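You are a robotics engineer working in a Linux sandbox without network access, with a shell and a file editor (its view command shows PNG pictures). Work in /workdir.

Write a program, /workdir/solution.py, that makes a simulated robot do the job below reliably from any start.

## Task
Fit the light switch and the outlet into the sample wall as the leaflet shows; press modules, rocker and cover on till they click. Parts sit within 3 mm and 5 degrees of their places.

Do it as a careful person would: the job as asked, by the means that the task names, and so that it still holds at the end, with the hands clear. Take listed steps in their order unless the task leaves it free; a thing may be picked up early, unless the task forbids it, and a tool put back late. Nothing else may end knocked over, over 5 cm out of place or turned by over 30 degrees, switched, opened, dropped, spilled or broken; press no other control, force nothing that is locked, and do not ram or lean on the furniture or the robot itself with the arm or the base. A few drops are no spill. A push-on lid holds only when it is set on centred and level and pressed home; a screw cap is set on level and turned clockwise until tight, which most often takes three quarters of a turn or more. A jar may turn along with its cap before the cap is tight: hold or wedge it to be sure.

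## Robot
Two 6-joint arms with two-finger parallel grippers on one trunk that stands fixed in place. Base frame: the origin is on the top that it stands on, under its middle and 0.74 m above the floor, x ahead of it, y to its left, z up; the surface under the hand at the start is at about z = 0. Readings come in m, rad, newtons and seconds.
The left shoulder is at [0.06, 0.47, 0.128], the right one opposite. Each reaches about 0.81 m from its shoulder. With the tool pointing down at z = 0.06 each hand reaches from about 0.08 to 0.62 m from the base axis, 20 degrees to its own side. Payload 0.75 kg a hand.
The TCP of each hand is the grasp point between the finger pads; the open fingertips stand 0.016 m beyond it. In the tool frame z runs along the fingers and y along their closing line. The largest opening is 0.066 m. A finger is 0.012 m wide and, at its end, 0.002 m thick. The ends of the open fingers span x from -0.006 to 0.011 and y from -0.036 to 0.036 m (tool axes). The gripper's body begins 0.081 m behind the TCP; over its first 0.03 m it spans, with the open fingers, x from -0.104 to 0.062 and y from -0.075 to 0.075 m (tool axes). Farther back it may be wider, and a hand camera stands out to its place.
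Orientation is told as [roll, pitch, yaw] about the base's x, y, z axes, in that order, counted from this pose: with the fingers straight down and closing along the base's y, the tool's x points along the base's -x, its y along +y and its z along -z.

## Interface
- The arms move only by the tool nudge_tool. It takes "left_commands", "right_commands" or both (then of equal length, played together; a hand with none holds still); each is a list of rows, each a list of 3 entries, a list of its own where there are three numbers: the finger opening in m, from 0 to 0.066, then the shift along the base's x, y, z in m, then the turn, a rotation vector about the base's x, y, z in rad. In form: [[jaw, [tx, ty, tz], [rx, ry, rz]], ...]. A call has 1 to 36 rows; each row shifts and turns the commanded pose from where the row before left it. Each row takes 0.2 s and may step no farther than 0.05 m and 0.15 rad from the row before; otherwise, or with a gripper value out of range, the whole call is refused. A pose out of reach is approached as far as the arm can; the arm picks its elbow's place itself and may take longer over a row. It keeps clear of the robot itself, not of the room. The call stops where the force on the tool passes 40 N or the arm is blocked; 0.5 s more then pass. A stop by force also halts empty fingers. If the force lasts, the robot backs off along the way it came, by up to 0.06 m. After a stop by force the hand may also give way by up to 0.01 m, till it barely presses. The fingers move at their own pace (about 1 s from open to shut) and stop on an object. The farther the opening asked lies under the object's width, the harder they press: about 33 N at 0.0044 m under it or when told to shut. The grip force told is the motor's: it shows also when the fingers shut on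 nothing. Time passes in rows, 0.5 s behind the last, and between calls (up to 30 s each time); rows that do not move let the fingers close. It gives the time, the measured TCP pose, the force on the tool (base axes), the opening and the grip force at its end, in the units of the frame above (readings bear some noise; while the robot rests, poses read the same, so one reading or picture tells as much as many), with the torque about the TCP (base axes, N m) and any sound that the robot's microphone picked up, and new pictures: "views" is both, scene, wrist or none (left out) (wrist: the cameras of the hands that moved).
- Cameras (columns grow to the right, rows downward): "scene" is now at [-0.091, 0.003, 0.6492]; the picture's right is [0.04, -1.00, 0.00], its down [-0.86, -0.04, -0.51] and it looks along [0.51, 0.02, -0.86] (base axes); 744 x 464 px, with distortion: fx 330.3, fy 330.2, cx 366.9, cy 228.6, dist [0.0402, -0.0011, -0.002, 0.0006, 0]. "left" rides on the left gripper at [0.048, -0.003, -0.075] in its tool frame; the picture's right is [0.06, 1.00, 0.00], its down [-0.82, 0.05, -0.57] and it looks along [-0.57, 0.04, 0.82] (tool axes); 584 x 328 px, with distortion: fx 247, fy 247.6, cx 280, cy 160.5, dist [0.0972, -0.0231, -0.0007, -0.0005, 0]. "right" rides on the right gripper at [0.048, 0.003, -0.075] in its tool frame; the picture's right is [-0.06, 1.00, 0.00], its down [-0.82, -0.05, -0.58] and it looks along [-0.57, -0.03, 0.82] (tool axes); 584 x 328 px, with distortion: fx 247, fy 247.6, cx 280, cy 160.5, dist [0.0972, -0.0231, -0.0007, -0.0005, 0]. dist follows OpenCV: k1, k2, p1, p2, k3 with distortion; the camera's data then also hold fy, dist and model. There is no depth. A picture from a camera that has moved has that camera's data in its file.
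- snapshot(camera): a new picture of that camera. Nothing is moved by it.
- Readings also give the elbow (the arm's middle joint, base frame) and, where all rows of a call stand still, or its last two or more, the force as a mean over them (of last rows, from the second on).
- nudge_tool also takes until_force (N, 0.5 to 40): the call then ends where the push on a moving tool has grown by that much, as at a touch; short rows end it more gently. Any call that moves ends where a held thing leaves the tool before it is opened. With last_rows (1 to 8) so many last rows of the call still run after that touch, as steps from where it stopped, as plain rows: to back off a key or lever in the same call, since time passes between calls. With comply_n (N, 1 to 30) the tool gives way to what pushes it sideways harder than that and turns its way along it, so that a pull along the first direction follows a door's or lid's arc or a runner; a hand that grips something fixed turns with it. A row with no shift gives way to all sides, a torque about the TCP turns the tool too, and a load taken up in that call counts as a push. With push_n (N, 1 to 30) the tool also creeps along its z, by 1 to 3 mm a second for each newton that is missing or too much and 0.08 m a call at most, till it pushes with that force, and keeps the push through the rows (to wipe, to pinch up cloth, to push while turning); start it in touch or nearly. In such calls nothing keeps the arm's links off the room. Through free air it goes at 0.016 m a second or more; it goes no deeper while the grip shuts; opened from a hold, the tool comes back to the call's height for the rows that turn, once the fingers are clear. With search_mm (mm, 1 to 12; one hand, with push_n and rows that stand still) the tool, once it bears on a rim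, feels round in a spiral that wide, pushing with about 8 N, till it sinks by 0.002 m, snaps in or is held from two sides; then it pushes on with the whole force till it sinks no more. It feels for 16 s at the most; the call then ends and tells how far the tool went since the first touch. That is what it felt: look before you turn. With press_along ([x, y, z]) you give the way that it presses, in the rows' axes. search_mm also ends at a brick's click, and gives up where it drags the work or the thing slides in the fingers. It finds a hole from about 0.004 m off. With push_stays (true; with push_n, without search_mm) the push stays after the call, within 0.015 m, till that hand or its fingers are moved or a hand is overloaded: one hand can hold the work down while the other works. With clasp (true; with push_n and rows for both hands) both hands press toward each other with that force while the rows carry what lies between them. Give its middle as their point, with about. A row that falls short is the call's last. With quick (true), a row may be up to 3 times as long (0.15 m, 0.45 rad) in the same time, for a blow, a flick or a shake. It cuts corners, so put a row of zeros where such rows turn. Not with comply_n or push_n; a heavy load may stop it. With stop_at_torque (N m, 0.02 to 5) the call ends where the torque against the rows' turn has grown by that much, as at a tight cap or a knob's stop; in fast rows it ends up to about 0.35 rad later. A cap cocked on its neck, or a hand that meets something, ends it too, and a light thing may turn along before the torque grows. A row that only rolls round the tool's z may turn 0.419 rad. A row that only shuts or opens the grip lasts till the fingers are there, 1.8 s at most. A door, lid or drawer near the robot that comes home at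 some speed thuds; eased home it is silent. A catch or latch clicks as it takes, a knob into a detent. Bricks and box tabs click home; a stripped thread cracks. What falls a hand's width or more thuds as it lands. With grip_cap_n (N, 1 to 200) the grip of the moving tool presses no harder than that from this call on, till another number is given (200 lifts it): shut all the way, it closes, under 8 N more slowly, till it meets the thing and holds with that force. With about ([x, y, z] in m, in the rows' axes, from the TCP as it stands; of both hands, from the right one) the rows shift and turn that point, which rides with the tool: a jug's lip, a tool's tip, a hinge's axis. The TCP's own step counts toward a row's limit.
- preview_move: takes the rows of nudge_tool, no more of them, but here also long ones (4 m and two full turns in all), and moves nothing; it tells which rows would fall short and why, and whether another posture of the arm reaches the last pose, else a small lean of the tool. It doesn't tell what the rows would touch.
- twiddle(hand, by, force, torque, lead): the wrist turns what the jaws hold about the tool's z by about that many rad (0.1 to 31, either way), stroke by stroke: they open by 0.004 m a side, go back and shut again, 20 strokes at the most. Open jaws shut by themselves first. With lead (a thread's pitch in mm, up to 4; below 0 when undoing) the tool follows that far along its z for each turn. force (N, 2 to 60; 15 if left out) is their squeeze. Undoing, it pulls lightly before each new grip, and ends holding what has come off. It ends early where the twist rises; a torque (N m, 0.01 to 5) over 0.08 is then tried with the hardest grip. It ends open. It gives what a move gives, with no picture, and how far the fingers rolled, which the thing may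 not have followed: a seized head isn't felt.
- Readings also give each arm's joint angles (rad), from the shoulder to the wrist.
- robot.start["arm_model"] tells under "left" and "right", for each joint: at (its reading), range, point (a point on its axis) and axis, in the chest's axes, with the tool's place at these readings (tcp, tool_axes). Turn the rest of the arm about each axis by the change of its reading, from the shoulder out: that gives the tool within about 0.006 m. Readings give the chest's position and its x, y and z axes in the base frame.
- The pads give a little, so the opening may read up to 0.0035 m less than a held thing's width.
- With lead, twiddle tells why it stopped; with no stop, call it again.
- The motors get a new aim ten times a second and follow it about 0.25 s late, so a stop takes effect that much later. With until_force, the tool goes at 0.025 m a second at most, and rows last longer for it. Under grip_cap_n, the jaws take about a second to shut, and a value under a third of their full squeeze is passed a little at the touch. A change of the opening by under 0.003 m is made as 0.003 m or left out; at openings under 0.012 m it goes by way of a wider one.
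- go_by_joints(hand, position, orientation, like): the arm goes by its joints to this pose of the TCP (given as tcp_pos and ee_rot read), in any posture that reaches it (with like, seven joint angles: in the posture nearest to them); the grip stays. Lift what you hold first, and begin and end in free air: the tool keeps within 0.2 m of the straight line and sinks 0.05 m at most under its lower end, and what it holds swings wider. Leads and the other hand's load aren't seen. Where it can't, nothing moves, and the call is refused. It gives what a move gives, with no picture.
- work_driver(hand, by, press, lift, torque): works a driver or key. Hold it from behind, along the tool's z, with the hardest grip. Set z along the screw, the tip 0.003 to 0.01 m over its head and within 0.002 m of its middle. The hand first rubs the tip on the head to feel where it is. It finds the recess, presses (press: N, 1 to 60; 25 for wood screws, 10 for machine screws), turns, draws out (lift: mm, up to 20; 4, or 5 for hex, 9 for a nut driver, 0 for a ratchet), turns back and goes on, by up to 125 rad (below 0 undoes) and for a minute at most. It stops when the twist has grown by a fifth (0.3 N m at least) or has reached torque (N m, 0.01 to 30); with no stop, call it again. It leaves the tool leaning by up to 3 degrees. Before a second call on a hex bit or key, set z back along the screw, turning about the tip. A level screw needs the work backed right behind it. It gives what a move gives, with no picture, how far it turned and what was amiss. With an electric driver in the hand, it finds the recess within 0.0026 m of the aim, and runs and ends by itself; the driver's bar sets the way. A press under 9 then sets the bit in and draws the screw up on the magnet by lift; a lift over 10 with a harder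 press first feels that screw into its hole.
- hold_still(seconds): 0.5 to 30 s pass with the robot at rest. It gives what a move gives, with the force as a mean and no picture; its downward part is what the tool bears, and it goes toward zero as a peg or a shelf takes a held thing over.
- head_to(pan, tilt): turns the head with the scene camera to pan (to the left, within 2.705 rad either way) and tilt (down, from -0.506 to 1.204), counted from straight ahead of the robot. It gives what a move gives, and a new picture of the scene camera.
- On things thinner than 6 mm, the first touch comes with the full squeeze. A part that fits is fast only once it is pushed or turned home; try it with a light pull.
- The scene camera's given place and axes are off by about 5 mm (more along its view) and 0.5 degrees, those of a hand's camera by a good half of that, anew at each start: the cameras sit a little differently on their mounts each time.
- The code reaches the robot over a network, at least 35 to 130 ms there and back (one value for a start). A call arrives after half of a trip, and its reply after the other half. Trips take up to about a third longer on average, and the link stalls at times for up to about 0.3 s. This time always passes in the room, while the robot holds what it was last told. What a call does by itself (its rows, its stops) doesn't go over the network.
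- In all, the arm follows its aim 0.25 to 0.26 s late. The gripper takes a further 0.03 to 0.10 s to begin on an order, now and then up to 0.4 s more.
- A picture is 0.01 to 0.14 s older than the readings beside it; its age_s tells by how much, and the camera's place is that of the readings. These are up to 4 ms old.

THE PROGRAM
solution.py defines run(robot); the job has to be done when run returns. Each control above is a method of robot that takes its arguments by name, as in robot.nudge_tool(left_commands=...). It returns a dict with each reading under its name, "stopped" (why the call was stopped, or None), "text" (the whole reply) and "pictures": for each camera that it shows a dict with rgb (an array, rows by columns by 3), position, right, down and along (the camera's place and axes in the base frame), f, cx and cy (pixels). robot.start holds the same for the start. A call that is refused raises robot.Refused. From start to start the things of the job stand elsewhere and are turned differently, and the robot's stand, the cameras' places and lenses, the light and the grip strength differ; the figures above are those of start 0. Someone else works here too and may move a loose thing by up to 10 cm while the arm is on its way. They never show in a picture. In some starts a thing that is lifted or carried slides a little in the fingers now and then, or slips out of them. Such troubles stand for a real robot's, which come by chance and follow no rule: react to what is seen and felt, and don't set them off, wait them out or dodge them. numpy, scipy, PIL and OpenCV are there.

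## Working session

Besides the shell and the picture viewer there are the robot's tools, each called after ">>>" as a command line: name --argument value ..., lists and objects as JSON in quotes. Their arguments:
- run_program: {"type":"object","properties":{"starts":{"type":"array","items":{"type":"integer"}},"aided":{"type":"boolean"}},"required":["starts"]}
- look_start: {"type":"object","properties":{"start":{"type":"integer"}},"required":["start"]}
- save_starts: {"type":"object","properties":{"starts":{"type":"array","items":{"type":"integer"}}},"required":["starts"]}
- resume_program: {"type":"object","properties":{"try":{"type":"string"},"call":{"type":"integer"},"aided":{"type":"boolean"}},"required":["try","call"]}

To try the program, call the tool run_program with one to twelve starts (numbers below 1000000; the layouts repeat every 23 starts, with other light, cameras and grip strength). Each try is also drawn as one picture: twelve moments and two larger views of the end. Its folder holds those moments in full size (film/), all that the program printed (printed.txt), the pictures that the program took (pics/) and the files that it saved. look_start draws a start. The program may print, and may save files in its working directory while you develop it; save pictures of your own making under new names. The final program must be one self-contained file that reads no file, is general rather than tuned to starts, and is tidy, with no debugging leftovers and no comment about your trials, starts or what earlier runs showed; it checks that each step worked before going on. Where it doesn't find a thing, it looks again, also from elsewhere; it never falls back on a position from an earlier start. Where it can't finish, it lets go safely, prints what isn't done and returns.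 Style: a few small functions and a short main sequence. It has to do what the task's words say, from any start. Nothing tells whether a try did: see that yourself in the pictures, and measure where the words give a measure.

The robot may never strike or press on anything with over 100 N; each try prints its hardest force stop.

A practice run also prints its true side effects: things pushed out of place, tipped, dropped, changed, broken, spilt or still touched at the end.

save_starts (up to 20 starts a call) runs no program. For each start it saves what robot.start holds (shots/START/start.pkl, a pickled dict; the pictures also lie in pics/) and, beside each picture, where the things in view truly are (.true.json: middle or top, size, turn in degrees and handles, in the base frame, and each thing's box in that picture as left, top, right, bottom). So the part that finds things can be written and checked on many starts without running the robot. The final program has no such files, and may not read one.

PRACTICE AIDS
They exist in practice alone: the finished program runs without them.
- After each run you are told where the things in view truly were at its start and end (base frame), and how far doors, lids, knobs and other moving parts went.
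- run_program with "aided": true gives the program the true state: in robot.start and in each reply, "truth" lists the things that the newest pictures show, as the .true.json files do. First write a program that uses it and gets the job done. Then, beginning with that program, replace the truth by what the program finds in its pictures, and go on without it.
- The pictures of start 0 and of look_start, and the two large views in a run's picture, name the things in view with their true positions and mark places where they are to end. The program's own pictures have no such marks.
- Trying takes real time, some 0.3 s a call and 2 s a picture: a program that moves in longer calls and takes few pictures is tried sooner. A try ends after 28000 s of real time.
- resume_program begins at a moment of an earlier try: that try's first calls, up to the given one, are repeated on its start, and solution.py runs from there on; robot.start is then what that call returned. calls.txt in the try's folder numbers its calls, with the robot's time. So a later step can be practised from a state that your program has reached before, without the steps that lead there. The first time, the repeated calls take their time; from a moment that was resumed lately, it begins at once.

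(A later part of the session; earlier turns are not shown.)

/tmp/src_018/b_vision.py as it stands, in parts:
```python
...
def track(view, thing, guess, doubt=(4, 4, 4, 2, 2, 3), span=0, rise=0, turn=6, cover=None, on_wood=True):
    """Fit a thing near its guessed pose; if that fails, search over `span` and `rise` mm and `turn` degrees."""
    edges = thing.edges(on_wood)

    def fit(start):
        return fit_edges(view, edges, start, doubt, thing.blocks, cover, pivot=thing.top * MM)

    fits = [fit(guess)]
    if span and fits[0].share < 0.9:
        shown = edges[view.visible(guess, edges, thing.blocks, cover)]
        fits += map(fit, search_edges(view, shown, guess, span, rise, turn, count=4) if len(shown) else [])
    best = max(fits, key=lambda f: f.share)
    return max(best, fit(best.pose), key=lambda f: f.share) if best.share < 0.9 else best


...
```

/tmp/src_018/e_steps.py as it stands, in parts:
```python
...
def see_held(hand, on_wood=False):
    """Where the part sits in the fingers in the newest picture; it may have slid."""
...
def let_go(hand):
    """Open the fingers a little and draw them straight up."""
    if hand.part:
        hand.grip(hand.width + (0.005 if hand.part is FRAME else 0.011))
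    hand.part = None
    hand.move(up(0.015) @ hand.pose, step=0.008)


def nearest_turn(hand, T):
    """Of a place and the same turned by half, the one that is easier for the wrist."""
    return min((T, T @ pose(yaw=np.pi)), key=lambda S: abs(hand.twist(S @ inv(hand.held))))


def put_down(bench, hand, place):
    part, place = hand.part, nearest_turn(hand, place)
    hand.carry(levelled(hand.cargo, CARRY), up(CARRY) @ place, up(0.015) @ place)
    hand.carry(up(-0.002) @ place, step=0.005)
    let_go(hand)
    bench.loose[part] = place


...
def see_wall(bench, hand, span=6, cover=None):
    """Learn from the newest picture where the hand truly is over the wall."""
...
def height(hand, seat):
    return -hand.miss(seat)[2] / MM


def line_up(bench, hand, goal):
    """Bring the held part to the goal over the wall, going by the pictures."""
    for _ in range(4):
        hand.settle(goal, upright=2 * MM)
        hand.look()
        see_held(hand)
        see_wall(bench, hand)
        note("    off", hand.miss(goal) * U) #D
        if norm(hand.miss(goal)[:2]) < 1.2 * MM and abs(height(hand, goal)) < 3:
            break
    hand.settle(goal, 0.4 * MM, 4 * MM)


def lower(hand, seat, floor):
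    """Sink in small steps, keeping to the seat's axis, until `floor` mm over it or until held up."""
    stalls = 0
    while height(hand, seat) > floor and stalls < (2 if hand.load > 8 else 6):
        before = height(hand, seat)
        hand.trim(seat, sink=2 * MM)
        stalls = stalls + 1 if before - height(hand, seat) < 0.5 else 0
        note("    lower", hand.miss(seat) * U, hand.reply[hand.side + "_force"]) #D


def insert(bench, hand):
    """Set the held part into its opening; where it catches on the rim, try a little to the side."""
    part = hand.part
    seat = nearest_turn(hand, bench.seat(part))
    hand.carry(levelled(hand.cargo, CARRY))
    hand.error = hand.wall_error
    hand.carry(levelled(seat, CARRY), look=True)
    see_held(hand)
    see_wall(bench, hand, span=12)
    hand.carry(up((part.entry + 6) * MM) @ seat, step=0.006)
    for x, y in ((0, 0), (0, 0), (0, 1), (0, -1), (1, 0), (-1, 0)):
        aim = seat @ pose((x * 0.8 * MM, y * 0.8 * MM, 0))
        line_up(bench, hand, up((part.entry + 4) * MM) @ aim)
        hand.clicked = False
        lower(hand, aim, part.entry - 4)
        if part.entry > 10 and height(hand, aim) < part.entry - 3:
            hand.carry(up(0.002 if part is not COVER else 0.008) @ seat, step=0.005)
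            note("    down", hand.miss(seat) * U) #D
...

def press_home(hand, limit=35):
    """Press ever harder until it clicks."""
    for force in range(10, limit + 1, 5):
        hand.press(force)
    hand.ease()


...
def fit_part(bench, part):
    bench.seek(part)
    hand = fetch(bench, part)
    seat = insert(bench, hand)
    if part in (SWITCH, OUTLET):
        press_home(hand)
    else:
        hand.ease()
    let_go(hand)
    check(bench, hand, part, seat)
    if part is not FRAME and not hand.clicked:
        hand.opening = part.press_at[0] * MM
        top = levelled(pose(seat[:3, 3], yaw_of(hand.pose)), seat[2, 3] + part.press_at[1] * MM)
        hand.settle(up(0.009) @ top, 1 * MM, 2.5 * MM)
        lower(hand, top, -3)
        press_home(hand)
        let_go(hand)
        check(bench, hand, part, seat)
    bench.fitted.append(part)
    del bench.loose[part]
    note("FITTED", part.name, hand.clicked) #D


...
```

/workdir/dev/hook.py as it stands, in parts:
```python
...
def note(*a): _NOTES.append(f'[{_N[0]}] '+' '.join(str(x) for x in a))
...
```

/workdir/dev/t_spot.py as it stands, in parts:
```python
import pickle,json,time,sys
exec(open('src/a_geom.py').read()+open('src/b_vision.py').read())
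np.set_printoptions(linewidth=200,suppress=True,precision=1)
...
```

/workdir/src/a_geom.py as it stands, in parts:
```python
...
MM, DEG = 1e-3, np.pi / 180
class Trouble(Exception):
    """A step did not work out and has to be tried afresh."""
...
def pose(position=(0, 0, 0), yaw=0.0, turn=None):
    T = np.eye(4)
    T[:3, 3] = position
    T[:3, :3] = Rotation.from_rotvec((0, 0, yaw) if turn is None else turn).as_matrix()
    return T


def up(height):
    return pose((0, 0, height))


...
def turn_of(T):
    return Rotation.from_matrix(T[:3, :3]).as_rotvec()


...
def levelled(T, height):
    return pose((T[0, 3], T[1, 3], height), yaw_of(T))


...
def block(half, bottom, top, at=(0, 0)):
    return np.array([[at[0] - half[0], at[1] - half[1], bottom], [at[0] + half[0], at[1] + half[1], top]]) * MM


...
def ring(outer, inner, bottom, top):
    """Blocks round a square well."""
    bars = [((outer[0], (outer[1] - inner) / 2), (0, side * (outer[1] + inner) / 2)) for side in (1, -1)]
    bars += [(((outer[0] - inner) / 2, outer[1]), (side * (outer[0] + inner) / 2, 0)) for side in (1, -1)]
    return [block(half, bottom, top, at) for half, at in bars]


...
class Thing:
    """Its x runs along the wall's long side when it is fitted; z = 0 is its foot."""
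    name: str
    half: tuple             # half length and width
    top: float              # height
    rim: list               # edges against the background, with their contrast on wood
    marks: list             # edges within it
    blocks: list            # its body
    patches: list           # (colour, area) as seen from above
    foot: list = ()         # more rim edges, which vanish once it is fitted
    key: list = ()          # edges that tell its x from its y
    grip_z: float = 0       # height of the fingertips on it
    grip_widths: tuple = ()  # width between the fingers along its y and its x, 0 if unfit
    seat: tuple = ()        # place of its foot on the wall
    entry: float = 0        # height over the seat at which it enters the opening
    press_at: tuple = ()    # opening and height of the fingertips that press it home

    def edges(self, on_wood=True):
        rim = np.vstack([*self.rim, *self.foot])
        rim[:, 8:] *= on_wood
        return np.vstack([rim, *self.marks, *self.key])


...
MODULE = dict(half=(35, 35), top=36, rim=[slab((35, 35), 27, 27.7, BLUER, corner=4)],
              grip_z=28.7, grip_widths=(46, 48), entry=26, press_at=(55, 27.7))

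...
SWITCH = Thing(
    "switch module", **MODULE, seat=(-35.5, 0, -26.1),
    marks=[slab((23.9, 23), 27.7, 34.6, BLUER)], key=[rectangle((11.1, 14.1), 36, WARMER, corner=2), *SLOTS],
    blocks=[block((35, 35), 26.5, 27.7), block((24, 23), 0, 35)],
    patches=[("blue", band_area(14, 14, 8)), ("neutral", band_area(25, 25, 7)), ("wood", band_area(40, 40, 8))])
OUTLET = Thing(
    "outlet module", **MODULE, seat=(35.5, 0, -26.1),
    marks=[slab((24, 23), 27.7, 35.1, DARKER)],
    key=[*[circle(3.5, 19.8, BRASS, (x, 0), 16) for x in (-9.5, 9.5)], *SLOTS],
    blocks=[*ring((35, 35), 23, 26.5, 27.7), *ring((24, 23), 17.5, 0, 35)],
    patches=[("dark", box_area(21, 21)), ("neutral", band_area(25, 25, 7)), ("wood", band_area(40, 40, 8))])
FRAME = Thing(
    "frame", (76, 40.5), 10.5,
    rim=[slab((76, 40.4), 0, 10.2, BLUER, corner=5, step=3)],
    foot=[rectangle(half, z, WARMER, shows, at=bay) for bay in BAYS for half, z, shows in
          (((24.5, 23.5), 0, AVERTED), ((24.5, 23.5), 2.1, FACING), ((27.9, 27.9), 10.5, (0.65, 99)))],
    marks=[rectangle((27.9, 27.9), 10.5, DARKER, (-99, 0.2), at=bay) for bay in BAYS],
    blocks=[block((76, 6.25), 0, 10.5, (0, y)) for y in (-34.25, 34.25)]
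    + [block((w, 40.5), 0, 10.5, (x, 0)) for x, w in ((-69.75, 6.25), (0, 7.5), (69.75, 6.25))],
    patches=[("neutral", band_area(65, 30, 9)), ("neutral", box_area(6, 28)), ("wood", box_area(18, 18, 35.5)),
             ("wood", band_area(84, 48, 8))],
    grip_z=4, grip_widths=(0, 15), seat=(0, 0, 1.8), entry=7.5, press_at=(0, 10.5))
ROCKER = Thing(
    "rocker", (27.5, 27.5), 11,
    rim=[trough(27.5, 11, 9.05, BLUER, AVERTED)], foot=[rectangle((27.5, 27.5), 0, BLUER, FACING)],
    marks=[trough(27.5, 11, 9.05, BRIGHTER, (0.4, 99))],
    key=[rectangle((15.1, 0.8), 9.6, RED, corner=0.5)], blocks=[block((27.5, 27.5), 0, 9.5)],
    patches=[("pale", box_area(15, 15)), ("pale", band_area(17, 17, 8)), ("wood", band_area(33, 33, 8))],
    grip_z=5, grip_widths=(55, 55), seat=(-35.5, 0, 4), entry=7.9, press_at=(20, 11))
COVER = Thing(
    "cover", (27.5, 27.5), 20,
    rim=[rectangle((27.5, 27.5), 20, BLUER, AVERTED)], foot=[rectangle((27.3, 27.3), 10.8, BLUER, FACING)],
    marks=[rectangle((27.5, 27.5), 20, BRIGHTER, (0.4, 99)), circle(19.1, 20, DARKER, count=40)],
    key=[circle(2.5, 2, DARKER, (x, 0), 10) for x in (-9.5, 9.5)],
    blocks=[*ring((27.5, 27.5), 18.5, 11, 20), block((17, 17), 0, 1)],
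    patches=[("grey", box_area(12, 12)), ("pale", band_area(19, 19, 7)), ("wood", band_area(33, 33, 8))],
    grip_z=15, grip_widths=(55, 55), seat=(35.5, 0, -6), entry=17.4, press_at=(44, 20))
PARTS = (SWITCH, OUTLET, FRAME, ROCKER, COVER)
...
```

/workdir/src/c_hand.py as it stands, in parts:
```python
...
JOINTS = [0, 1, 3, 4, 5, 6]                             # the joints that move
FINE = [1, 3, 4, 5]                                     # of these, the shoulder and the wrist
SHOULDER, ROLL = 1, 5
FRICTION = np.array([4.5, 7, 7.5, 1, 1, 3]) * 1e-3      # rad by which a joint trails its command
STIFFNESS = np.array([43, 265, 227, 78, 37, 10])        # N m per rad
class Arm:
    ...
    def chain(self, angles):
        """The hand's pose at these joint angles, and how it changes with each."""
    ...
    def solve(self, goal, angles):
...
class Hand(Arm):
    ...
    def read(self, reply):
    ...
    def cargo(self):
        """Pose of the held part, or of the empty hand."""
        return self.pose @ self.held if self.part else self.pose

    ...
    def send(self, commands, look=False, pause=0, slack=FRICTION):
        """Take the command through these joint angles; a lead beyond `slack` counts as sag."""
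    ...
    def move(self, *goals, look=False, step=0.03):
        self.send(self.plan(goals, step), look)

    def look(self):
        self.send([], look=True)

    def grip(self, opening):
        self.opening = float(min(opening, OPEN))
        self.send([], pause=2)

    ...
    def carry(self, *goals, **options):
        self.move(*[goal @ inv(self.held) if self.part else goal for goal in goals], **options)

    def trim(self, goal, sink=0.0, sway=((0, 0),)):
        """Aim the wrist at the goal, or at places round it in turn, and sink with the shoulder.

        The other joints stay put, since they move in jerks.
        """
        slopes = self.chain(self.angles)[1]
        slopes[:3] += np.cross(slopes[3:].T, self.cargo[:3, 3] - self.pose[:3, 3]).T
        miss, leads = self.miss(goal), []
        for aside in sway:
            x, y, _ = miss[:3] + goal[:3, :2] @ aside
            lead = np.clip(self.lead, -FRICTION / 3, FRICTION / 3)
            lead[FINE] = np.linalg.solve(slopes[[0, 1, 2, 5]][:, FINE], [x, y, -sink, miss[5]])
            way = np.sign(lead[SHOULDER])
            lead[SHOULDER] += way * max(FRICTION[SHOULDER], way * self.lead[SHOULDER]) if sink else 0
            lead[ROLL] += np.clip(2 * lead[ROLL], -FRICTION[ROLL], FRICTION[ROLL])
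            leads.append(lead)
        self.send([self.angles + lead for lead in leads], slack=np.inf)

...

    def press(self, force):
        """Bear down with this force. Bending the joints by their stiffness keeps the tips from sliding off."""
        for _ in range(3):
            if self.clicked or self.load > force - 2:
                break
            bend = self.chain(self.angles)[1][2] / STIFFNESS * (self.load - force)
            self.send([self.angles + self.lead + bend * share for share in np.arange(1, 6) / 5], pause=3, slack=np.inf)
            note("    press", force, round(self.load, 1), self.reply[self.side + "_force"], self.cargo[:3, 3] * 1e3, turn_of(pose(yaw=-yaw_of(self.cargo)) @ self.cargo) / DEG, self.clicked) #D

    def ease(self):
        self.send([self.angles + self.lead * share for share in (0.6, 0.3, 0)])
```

```bash
cd /workdir && python3 - <<'EOF'
s=open('src/a_geom.py').read()
s=s.replace('''    entry: float = 0        # height over the seat at which it enters the opening
''','''    entry: float = 0        # height over the seat at which it meets the opening's rim
    hover: float = 0        # height over the seat at which it is lined up
    lean: tuple = (0, 0)    # tilt about x and y, in degrees, that lets one corner enter first
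    aside: float = 0        # shift along x and y that keeps that corner off the rim
    depth: float = 0        # how far past the rim it goes while it is held
''')
s=s.replace("grip_z=28.7, grip_widths=(46, 48), entry=26, press_at=(55, 27.7))","grip_z=28.7, grip_widths=(46, 48), entry=26, hover=31, depth=4, press_at=(55, 27.7))")
s=s.replace('''    blocks=[block((76, 6.25), 0, 10.5, (0, y)) for y in (-34.25, 34.25)]
    + [block((w, 40.5), 0, 10.5, (x, 0)) for x, w in ((-69.75, 6.25), (0, 7.5), (69.75, 6.25))],
''','''    blocks=[*ring((76, 40.5), (63.5, 28), 0, 10.5), block((7.5, 28), 0, 10.5),
            *ring((64, 28), (60, 23.5), 0, 2.6), block((11, 28), 0, 2.6)],
''')
s=s.replace("grip_z=4, grip_widths=(0, 15), seat=(0, 0, 1.8), entry=7.5, press_at=(0, 10.5))",
 "grip_z=4.8, grip_widths=(0, 15), seat=(0, 0, 1.8), entry=7.1, hover=14.5, lean=(2.5, 0.8), aside=1.5, depth=4)")
s=s.replace("seat=(-35.5, 0, 4), entry=7.9, press_at=(20, 11))","seat=(-35.5, 0, 4), entry=8.3, hover=16, lean=(3, 3), aside=-1.5,\n    depth=2, press_at=(20, 11))")
s=s.replace("seat=(35.5, 0, -6), entry=17.4, press_at=(44, 20))","seat=(35.5, 0, -6), entry=7.3, hover=20, lean=(1.5, 1.5), aside=-0.7,\n    depth=2, press_at=(44, 20))")
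s=s.replace('''    """Blocks round a square well."""
    bars = [((outer[0], (outer[1] - inner) / 2), (0, side * (outer[1] + inner) / 2)) for side in (1, -1)]
    bars += [(((outer[0] - inner) / 2, outer[1]), (side * (outer[0] + inner) / 2, 0)) for side in (1, -1)]
''','''    """Blocks round an oblong well."""
    (w, h), (x, y) = np.subtract(outer, inner) / 2, np.add(outer, inner) / 2
    bars = [bar for side in (1, -1) for bar in (((outer[0], h), (0, side * y)), ((w, outer[1]), (side * x, 0)))]
''')
open('src/a_geom.py','w').write(s)

s=open('src/b_vision.py').read()
s=s.replace('''    best = max(fits, key=lambda f: f.share)
    return max(best''','''    best = max(fits, key=lambda f: f.share + 0.05 * (f is fits[0]))
    return max(best''')
open('src/b_vision.py','w').write(s)

s=open('src/c_hand.py').read()
a=s.index('    def trim(self'); b=s.index('    def press(self')
s=s[:a]+'''    def fine(self, shift, turn):
        """Changes of the shoulder and the wrist that shift the cargo and turn it about the upright."""
        slopes, change = self.chain(self.angles)[1], np.zeros(6)
        slopes[:3] += np.cross(slopes[3:].T, self.cargo[:3, 3] - self.pose[:3, 3]).T
        change[FINE] = np.linalg.solve(slopes[[0, 1, 2, 5]][:, FINE], [*shift, turn])
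        return change

    def trim(self, goal, sink=0.0):
        """Take out a small error with the wrist and sink with the shoulder; the other joints move in jerks."""
        miss = self.miss(goal)
        change = self.fine((*0.7 * miss[:2], -sink), miss[5])
        lead = self.lead + change
        lead[WRIST] = np.clip(lead[WRIST], -0.02, 0.02)
        if sink:
            way = np.sign(change[SHOULDER])
            lead[SHOULDER] = way * max(FRICTION[SHOULDER], way * self.lead[SHOULDER]) + change[SHOULDER]
        self.send([self.angles + lead], slack=np.inf)

    def wiggle(self, axes, sink):
        """Sway the wrist to all sides while the shoulder sinks; the first push goes along both level axes."""
        phase = np.arange(12) * np.pi / 6
        sways = np.c_[np.cos(3 * phase), np.cos(2 * phase), np.sin(4 * phase)] * (2.8 * MM, 2.8 * MM, 0.7 * DEG)
        sways = [sways[0], *sways, np.zeros(3)]
        self.send([self.angles + self.lead + self.fine((*axes @ sway[:2], -down), sway[2])
                   for sway, down in zip(sways, np.linspace(0, sink, len(sways)))], slack=np.inf)

    def settle(self, goal, sideways=0.7 * MM, upright=2.5 * MM):
        """Bring the held part, or the empty hand, to the goal by the readings."""
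        for attempt in range(9):
            miss = self.miss(goal)
            if attempt < 6 and (abs(miss[2]) > upright or norm(miss[:2]) > 3 * MM or norm(miss[3:5]) > 1.1 * DEG):
                self.carry(goal, step=0.008)
            elif norm(miss[:2]) > sideways or abs(miss[5]) > 0.35 * DEG:
                self.trim(goal)
            else:
                break
        note("    settle", attempt, self.miss(goal) * U) #D

'''+s[b:]
s=s.replace('''FINE = [1, 3, 4, 5]                                     # of these, the shoulder and the wrist
SHOULDER, ROLL = 1, 5
''','''SHOULDER, WRIST = 1, [3, 4, 5]                          # of these, the ones that move finely
FINE = [SHOULDER, *WRIST]
''')
open('src/c_hand.py','w').write(s)

s=open('src/e_steps.py').read()
a=s.index('def line_up(bench'); b=s.index('def press_home(')
s=s[:a]+'''def line_up(bench, hand, goal):
    """Bring the held part to the goal over the wall, going by the pictures."""
    for _ in range(4):
        hand.settle(goal, 1.2 * MM)
        hand.look()
        see_held(hand)
        see_wall(bench, hand)
        note("    off", hand.miss(goal) * U) #D
        if norm(hand.miss(goal)[:2]) < 2 * MM and abs(height(hand, goal)) < 3.5:
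            break
    hand.settle(goal, 0.6 * MM, 4 * MM)


def lower(hand, goal, floor, firmness=8, step=2 * MM):
    """Sink in small steps, keeping to the goal's axis, until `floor` mm over it or until held up."""
    stalls = 0
    while height(hand, goal) > floor and stalls < (2 if hand.load > firmness else 7):
        before = height(hand, goal)
        hand.trim(goal, sink=step)
        stalls = stalls + 1 if before - height(hand, goal) < 0.5 else 0
        note("    lower", hand.miss(goal) * U, hand.reply[hand.side + "_force"], round(hand.lead[1] * 1e3)) #D


def work_in(hand, seat):
    """Dip the part's low corner into the opening, then push and wiggle until the rest follows."""
    part = hand.part
    inside = part.entry - part.depth
    lower(hand, leaning(part, seat), part.entry + 1.3 if part.aside else inside, firmness=3)
    if height(hand, seat) > inside:
        hand.trim(seat)
    for _ in range(8):
        if height(hand, seat) <= inside or hand.load > 11:
            break
        hand.wiggle(seat[:2, :2] * (-1 if part is FRAME else 1), sink=1.5 * MM)
        note("    wiggle", (inv(seat) @ hand.cargo)[:3, 3] * 1e3, turn_of(inv(seat) @ hand.cargo) / DEG, hand.reply[hand.side + "_force"], round(hand.lead[1] * 1e3)) #D
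    return height(hand, seat) < part.entry - part.depth / 2


def leaning(part, seat):
    """Pose in which the part is lowered to its seat, with the corner at +x, +y lowest."""
    return seat @ pose((part.aside * MM, part.aside * MM, 0), turn=np.array([-part.lean[0], part.lean[1], 0]) * DEG)


def insert(bench, hand):
    """Set the held part into its opening; where it catches on the rim, lift it and try again."""
    part = hand.part
    seat = nearest_turn(hand, bench.seat(part))
    start = up(part.hover * MM) @ leaning(part, seat)
    hand.carry(levelled(hand.cargo, max(hand.cargo[2, 3], CARRY)))
    hand.error = hand.wall_error
    hand.carry(levelled(seat, CARRY), look=True)
    see_held(hand)
    see_wall(bench, hand, span=12)
    for _ in range(5):
        hand.carry(start, step=0.006)
        line_up(bench, hand, start)
        hand.clicked = False
        if work_in(hand, seat):
            return seat
        note("CAUGHT", part.name, hand.miss(seat) * U) #D
        hand.ease()
        hand.move(up(0.008) @ hand.pose, step=0.004)
    raise Trouble(f"the {part.name} does not go into its opening")


'''+s[b:]
s=s.replace('''    if part in (SWITCH, OUTLET):
        press_home(hand)
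''','''    if part in (SWITCH, OUTLET):
        hand.carry(up(0.004) @ seat, step=0.005)
        lower(hand, seat, 0)
        press_home(hand)
''')
s=s.replace('''    hand.carry(levelled(hand.cargo, CARRY), up(CARRY) @ place, up(0.015) @ place)
    hand.carry(up(-0.002) @ place, step=0.005)
''','''    hand.carry(levelled(hand.cargo, CARRY), up(CARRY) @ place, up(0.022) @ place)
    lower(hand, place, -15, firmness=5, step=4 * MM)
    hand.ease()
''')
s=s.replace("hand.grip(hand.width + (0.005 if hand.part is FRAME else 0.011))","hand.grip(hand.width + 0.011)")
open('src/e_steps.py','w').write(s)
EOF
cat > dev/exp7.py <<'EOF'

_insert=insert
def insert(bench, hand):
    part=hand.part
    if part in (SWITCH,OUTLET): return _insert(bench,hand)
    seat = nearest_turn(hand, bench.seat(part))
    hand.carry(levelled(hand.cargo, CARRY)); hand.error = hand.wall_error
    hand.carry(levelled(seat, CARRY), look=True); see_held(hand); see_wall(bench, hand, span=12)
    base=(part.lean,part.aside)
    variants={FRAME:[base,((1.5,0),1.0)],ROCKER:[base,((1.5,1.5),-1)],COVER:[base,((3,3),-1.5)]}[part]
    for part.lean,part.aside in variants:
        for err in ((1,1),(-1,1),(-1,-1),(1,-1)):
            aim=seat@pose((err[0]*0.5*MM,err[1]*0.5*MM,0))
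            start=up(part.hover*MM)@leaning(part,aim)
            hand.carry(start,step=0.006); line_up(bench,hand,start); t=hand.reply['clock']
            ok=work_in(hand,aim)
            note('TRIAL',part.name,part.lean,err,ok,round(part.entry-height(hand,seat),1),(inv(seat)@hand.cargo)[:2,3]*1e3,round(hand.reply['clock']-t))
            hand.ease()
            for _ in range(8):
                if height(hand,seat)>part.entry+3: break
                hand.trim(seat,sink=-4*MM)
    part.lean,part.aside=base
    return _insert(bench,hand)
EOF
dev/build.sh dev/exp7.py
```

```text
(no output)
```

>>> run_program --starts '[4,5]'

```text
start 4: the program ran to its end; ended at 1057 s after 795 calls; force stops 0; side effects: none; picture: runs/022_start4/film.png
truly, at the start (base frame, m): double frame middle [0.158, 0.16, 0.005], turned 109.0 degrees; switch module middle [0.338, 0.197, 0.018], turned 73.0 degrees; outlet module middle [0.273, -0.273, 0.018], turned -98.0 degrees; switch rocker middle [0.094, -0.193, 0.005], turned 151.0 degrees; outlet cover middle [0.277, -0.426, 0.01], turned 149.0 degrees; switch and outlet leaflet middle [0.544, -0.102, 0.133], turned -97.0 degrees; new cartridge middle [0.25, -0.64, 0.032], turned -90.0 degrees
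truly, at the end (base frame, m): double frame middle [0.3, -0.05, 0.061], turned -90.0 degrees; switch rocker middle [0.3, -0.014, 0.064], turned 90.0 degrees; outlet cover middle [0.3, -0.085, 0.058], turned -90.0 degrees; new cartridge middle [0.25, -0.64, 0.032], turned -90.0 degrees; switch and outlet leaflet middle [0.544, -0.102, 0.133], turned -97.0 degrees
TROUBLE the rocker is not where it was seen
['switch module', 'outlet module', 'frame', 'rocker', 'cover']

start 5: the program ran to its end; ended at 1263 s after 870 calls; force stops 0; side effects: none; picture: runs/022_start5/film.png
truly, at the start (base frame, m): double frame middle [0.287, 0.42, 0.005], turned -1.0 degrees; switch module middle [0.167, 0.042, 0.018], turned 84.0 degrees; outlet module middle [0.39, -0.223, 0.018], turned -123.0 degrees; switch rocker middle [0.101, -0.135, 0.005], turned -98.0 degrees; outlet cover middle [0.266, -0.222, 0.01], turned 87.0 degrees; switch and outlet leaflet middle [0.532, 0.136, 0.133], turned -101.0 degrees; new cartridge middle [0.25, -0.49, 0.032], turned -90.0 degrees
truly, at the end (base frame, m): double frame middle [0.3, 0.1, 0.059], turned -90.0 degrees; switch rocker middle [0.3, 0.135, 0.064], turned -90.0 degrees; outlet cover middle [0.3, 0.064, 0.057], turned 90.0 degrees; new cartridge middle [0.25, -0.49, 0.032], turned -90.0 degrees; switch and outlet leaflet middle [0.532, 0.136, 0.133], turned -101.0 degrees; mixer tap leaflet middle [0.559, -0.7, 0.133], turned -90.0 degrees
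['switch module', 'outlet module', 'frame', 'rocker', 'cover']
```

```bash
cd /workdir && for s in 4 5; do echo == $s; grep "TRIAL\|CAUGHT\|check\|FITTED\|!!" runs/022_start$s/notes.txt | cut -c1-200; done
```

```text
== 4
[11]   !! left snap None 82.0
[12]   check switch module 0.85 [-0.02  0.19  0.4  -0.05 -0.05  0.18] [0.09 0.08 0.24 0.39 0.33 0.17]
[12] FITTED switch module True
[18]   !! right snap None 124.7
[19]   check outlet module 0.87 [ 0.12 -0.49  0.01 -0.74 -0.17 -0.16] [0.09 0.09 0.2  0.41 0.36 0.16]
[19] FITTED outlet module True
[29] TRIAL frame (2.5, 0.8) (1, 1) True 4.5 [-0.6  -0.18] 19
[30] TRIAL frame (2.5, 0.8) (-1, 1) True 5.0 [ 0.19 -0.26] 16
[31] TRIAL frame (2.5, 0.8) (-1, -1) True 4.9 [-0.19 -0.46] 10
[32] TRIAL frame (2.5, 0.8) (1, -1) True 4.5 [ 0.26 -0.23] 16
[33] TRIAL frame (1.5, 0) (1, 1) True 5.6 [-0.21 -0.36] 9
[34] TRIAL frame (1.5, 0) (-1, 1) False 1.4 [-0.71  1.68] 18
[35] TRIAL frame (1.5, 0) (-1, -1) True 4.8 [-0.02 -0.82] 10
[36] TRIAL frame (1.5, 0) (1, -1) True 5.3 [ 0.29 -0.44] 17
[38]   !! right pop None 401.8
[39]   check frame 0.98 [-0.27 -0.42  1.29 -1.   -0.2   0.07] [0.08 0.05 0.09 0.18 0.14 0.07]
[39] FITTED frame False
[48] TRIAL rocker (3, 3) (1, 1) True 2.0 [1.19 1.1 ] 26
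[49] TRIAL rocker (3, 3) (-1, 1) True 1.0 [ 0.45 -1.74] 30
[50] TRIAL rocker (3, 3) (-1, -1) True 2.2 [0.26 0.64] 20
[51] TRIAL rocker (3, 3) (1, -1) True 1.4 [ 1.22 -0.17] 27
[52] TRIAL rocker (1.5, 1.5) (1, 1) True 2.5 [-1.19  1.  ] 15
[53] TRIAL rocker (1.5, 1.5) (-1, 1) False 0.8 [ 1.32 -4.49] 29
[54] TRIAL rocker (1.5, 1.5) (-1, -1) True 2.1 [ 0.51 -1.02] 11
[55] TRIAL rocker (1.5, 1.5) (1, -1) True 2.1 [ 0.58 -0.43] 11
[58]   check rocker 1.0 [ 0.36 -0.22  2.3   0.42  0.25  0.28] [0.27 0.07 0.24 0.63 0.72 0.21]
[58]   !! right snap None 743.7
[59]   check rocker 1.0 [ 0.23 -0.07  1.59  0.31  0.32  0.29] [0.33 0.07 0.27 0.67 0.88 0.22]
[59] FITTED rocker True
[65] TRIAL cover (1.5, 1.5) (1, 1) True 3.2 [ 1.06 -0.44] 6
[66] TRIAL cover (1.5, 1.5) (-1, 1) True 2.1 [-0.82 -0.29] 8
[67] TRIAL cover (1.5, 1.5) (-1, -1) False -4.0 [-0.49  0.42] 22
[69]   !! right pop None 870.8
[69] TRIAL cover (1.5, 1.5) (1, -1) True 2.2 [-0.93 -0.08] 25
[70] TRIAL cover (3, 3) (1, 1) True 1.0 [-0.29 -0.07] 24
[71] TRIAL cover (3, 3) (-1, 1) True 2.1 [-0.91 -0.02] 22
[72] TRIAL cover (3, 3) (-1, -1) False -6.1 [-2.36 -2.58] 14
[73] TRIAL cover (3, 3) (1, -1) True 2.1 [-0.43 -0.13] 29
[76]   check cover 1.0 [-0.36  0.    0.65  0.5   0.08  0.24] [0.12 0.08 0.24 0.52 0.42 0.24]
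[76]   !! right snap None 1049.8
[77]   check cover 1.0 [-0.05  0.04 -0.32  0.47  0.44 -0.02] [0.12 0.08 0.25 0.53 0.46 0.24]
[77] FITTED cover True
== 5
[11]   !! left snap None 70.8
[12]   check switch module 0.81 [-0.13 -0.04  0.06 -0.55  0.29  0.67] [0.08 0.09 0.2  0.42 0.34 0.16]
[12] FITTED switch module True
[22]   !! left snap None 159.0
[23]   check outlet module 0.91 [0.09 0.01 0.01 0.8  0.34 0.21] [0.08 0.09 0.19 0.39 0.33 0.16]
[23] FITTED outlet module True
[30] TRIAL frame (2.5, 0.8) (1, 1) False -0.2 [3.46 3.83] 19
[31] TRIAL frame (2.5, 0.8) (-1, 1) True 4.4 [-0.13  0.22] 16
[32] TRIAL frame (2.5, 0.8) (-1, -1) True 4.3 [0.28 0.  ] 13
[33] TRIAL frame (2.5, 0.8) (1, -1) False -0.7 [3.04 0.16] 16
[34] TRIAL frame (1.5, 0) (1, 1) False -1.1 [3.75 3.45] 14
[35] TRIAL frame (1.5, 0) (-1, 1) True 5.3 [0.19 0.12] 17
[36] TRIAL frame (1.5, 0) (-1, -1) True 4.6 [ 0.04 -0.04] 21
[37] TRIAL frame (1.5, 0) (1, -1) True 4.5 [-0.08 -0.22] 14
[39] CAUGHT frame [-3.7   3.77 -8.98 -1.42 -3.39 -0.3 ]
[40]   !! left pop, pop None 486.8
[41]   check frame 1.0 [-0.86 -0.42  1.19  0.45 -0.45  0.41] [0.07 0.05 0.09 0.2  0.13 0.06]
[41] FITTED frame False
[51] TRIAL rocker (3, 3) (1, 1) True 2.3 [-0.82 -0.33] 22
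[52] TRIAL rocker (3, 3) (-1, 1) True 1.5 [-1.2  -1.32] 22
[54] TRIAL rocker (3, 3) (-1, -1) False -0.3 [-2.68 -5.17] 28
[55] TRIAL rocker (3, 3) (1, -1) True 2.4 [ 0.11 -1.38] 21
[56] TRIAL rocker (1.5, 1.5) (1, 1) True 2.3 [-0.73 -0.17] 12
[57] TRIAL rocker (1.5, 1.5) (-1, 1) True 1.4 [-1.15 -1.52] 26
[58] TRIAL rocker (1.5, 1.5) (-1, -1) False -0.2 [-8.38 -0.58] 26
[60] TRIAL rocker (1.5, 1.5) (1, -1) False 0.2 [-5.73 -0.38] 30
[63]   check rocker 1.0 [ 0.16 -0.15  3.18  0.45 -0.17  0.21] [0.11 0.13 0.27 0.51 0.8  0.23]
[63]   !! left snap None 867.6
[64]   check rocker 1.0 [-0.4   0.71  1.74  1.12 -0.58  0.18] [0.11 0.13 0.26 0.48 0.75 0.23]
[64] FITTED rocker True
[74] TRIAL cover (1.5, 1.5) (1, 1) True 1.5 [-0.53 -0.45] 25
[75] TRIAL cover (1.5, 1.5) (-1, 1) True 1.3 [-0.14 -1.65] 25
[76] TRIAL cover (1.5, 1.5) (-1, -1) True 1.3 [-0.5  -1.81] 24
[78] TRIAL cover (1.5, 1.5) (1, -1) True 1.3 [-0.6  -0.14] 31
[79] TRIAL cover (3, 3) (1, 1) False 0.9 [-0.66  0.47] 23
[80] TRIAL cover (3, 3) (-1, 1) True 1.3 [-1. -0.] 36
[81] TRIAL cover (3, 3) (-1, -1) False -8.9 [-3.   -2.69] 22
[82] TRIAL cover (3, 3) (1, -1) True 1.2 [-0.84 -0.87] 33
[85]   check cover 1.0 [-0.73 -0.08  2.94  0.22 -0.02 -0.48] [0.12 0.08 0.23 0.53 0.44 0.23]
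[85]   !! left snap, snap None 1255.1
[86]   check cover 1.0 [-0.18  0.06  0.31 -0.05 -0.16 -0.13] [0.13 0.08 0.25 0.54 0.44 0.23]
[86] FITTED cover True
```

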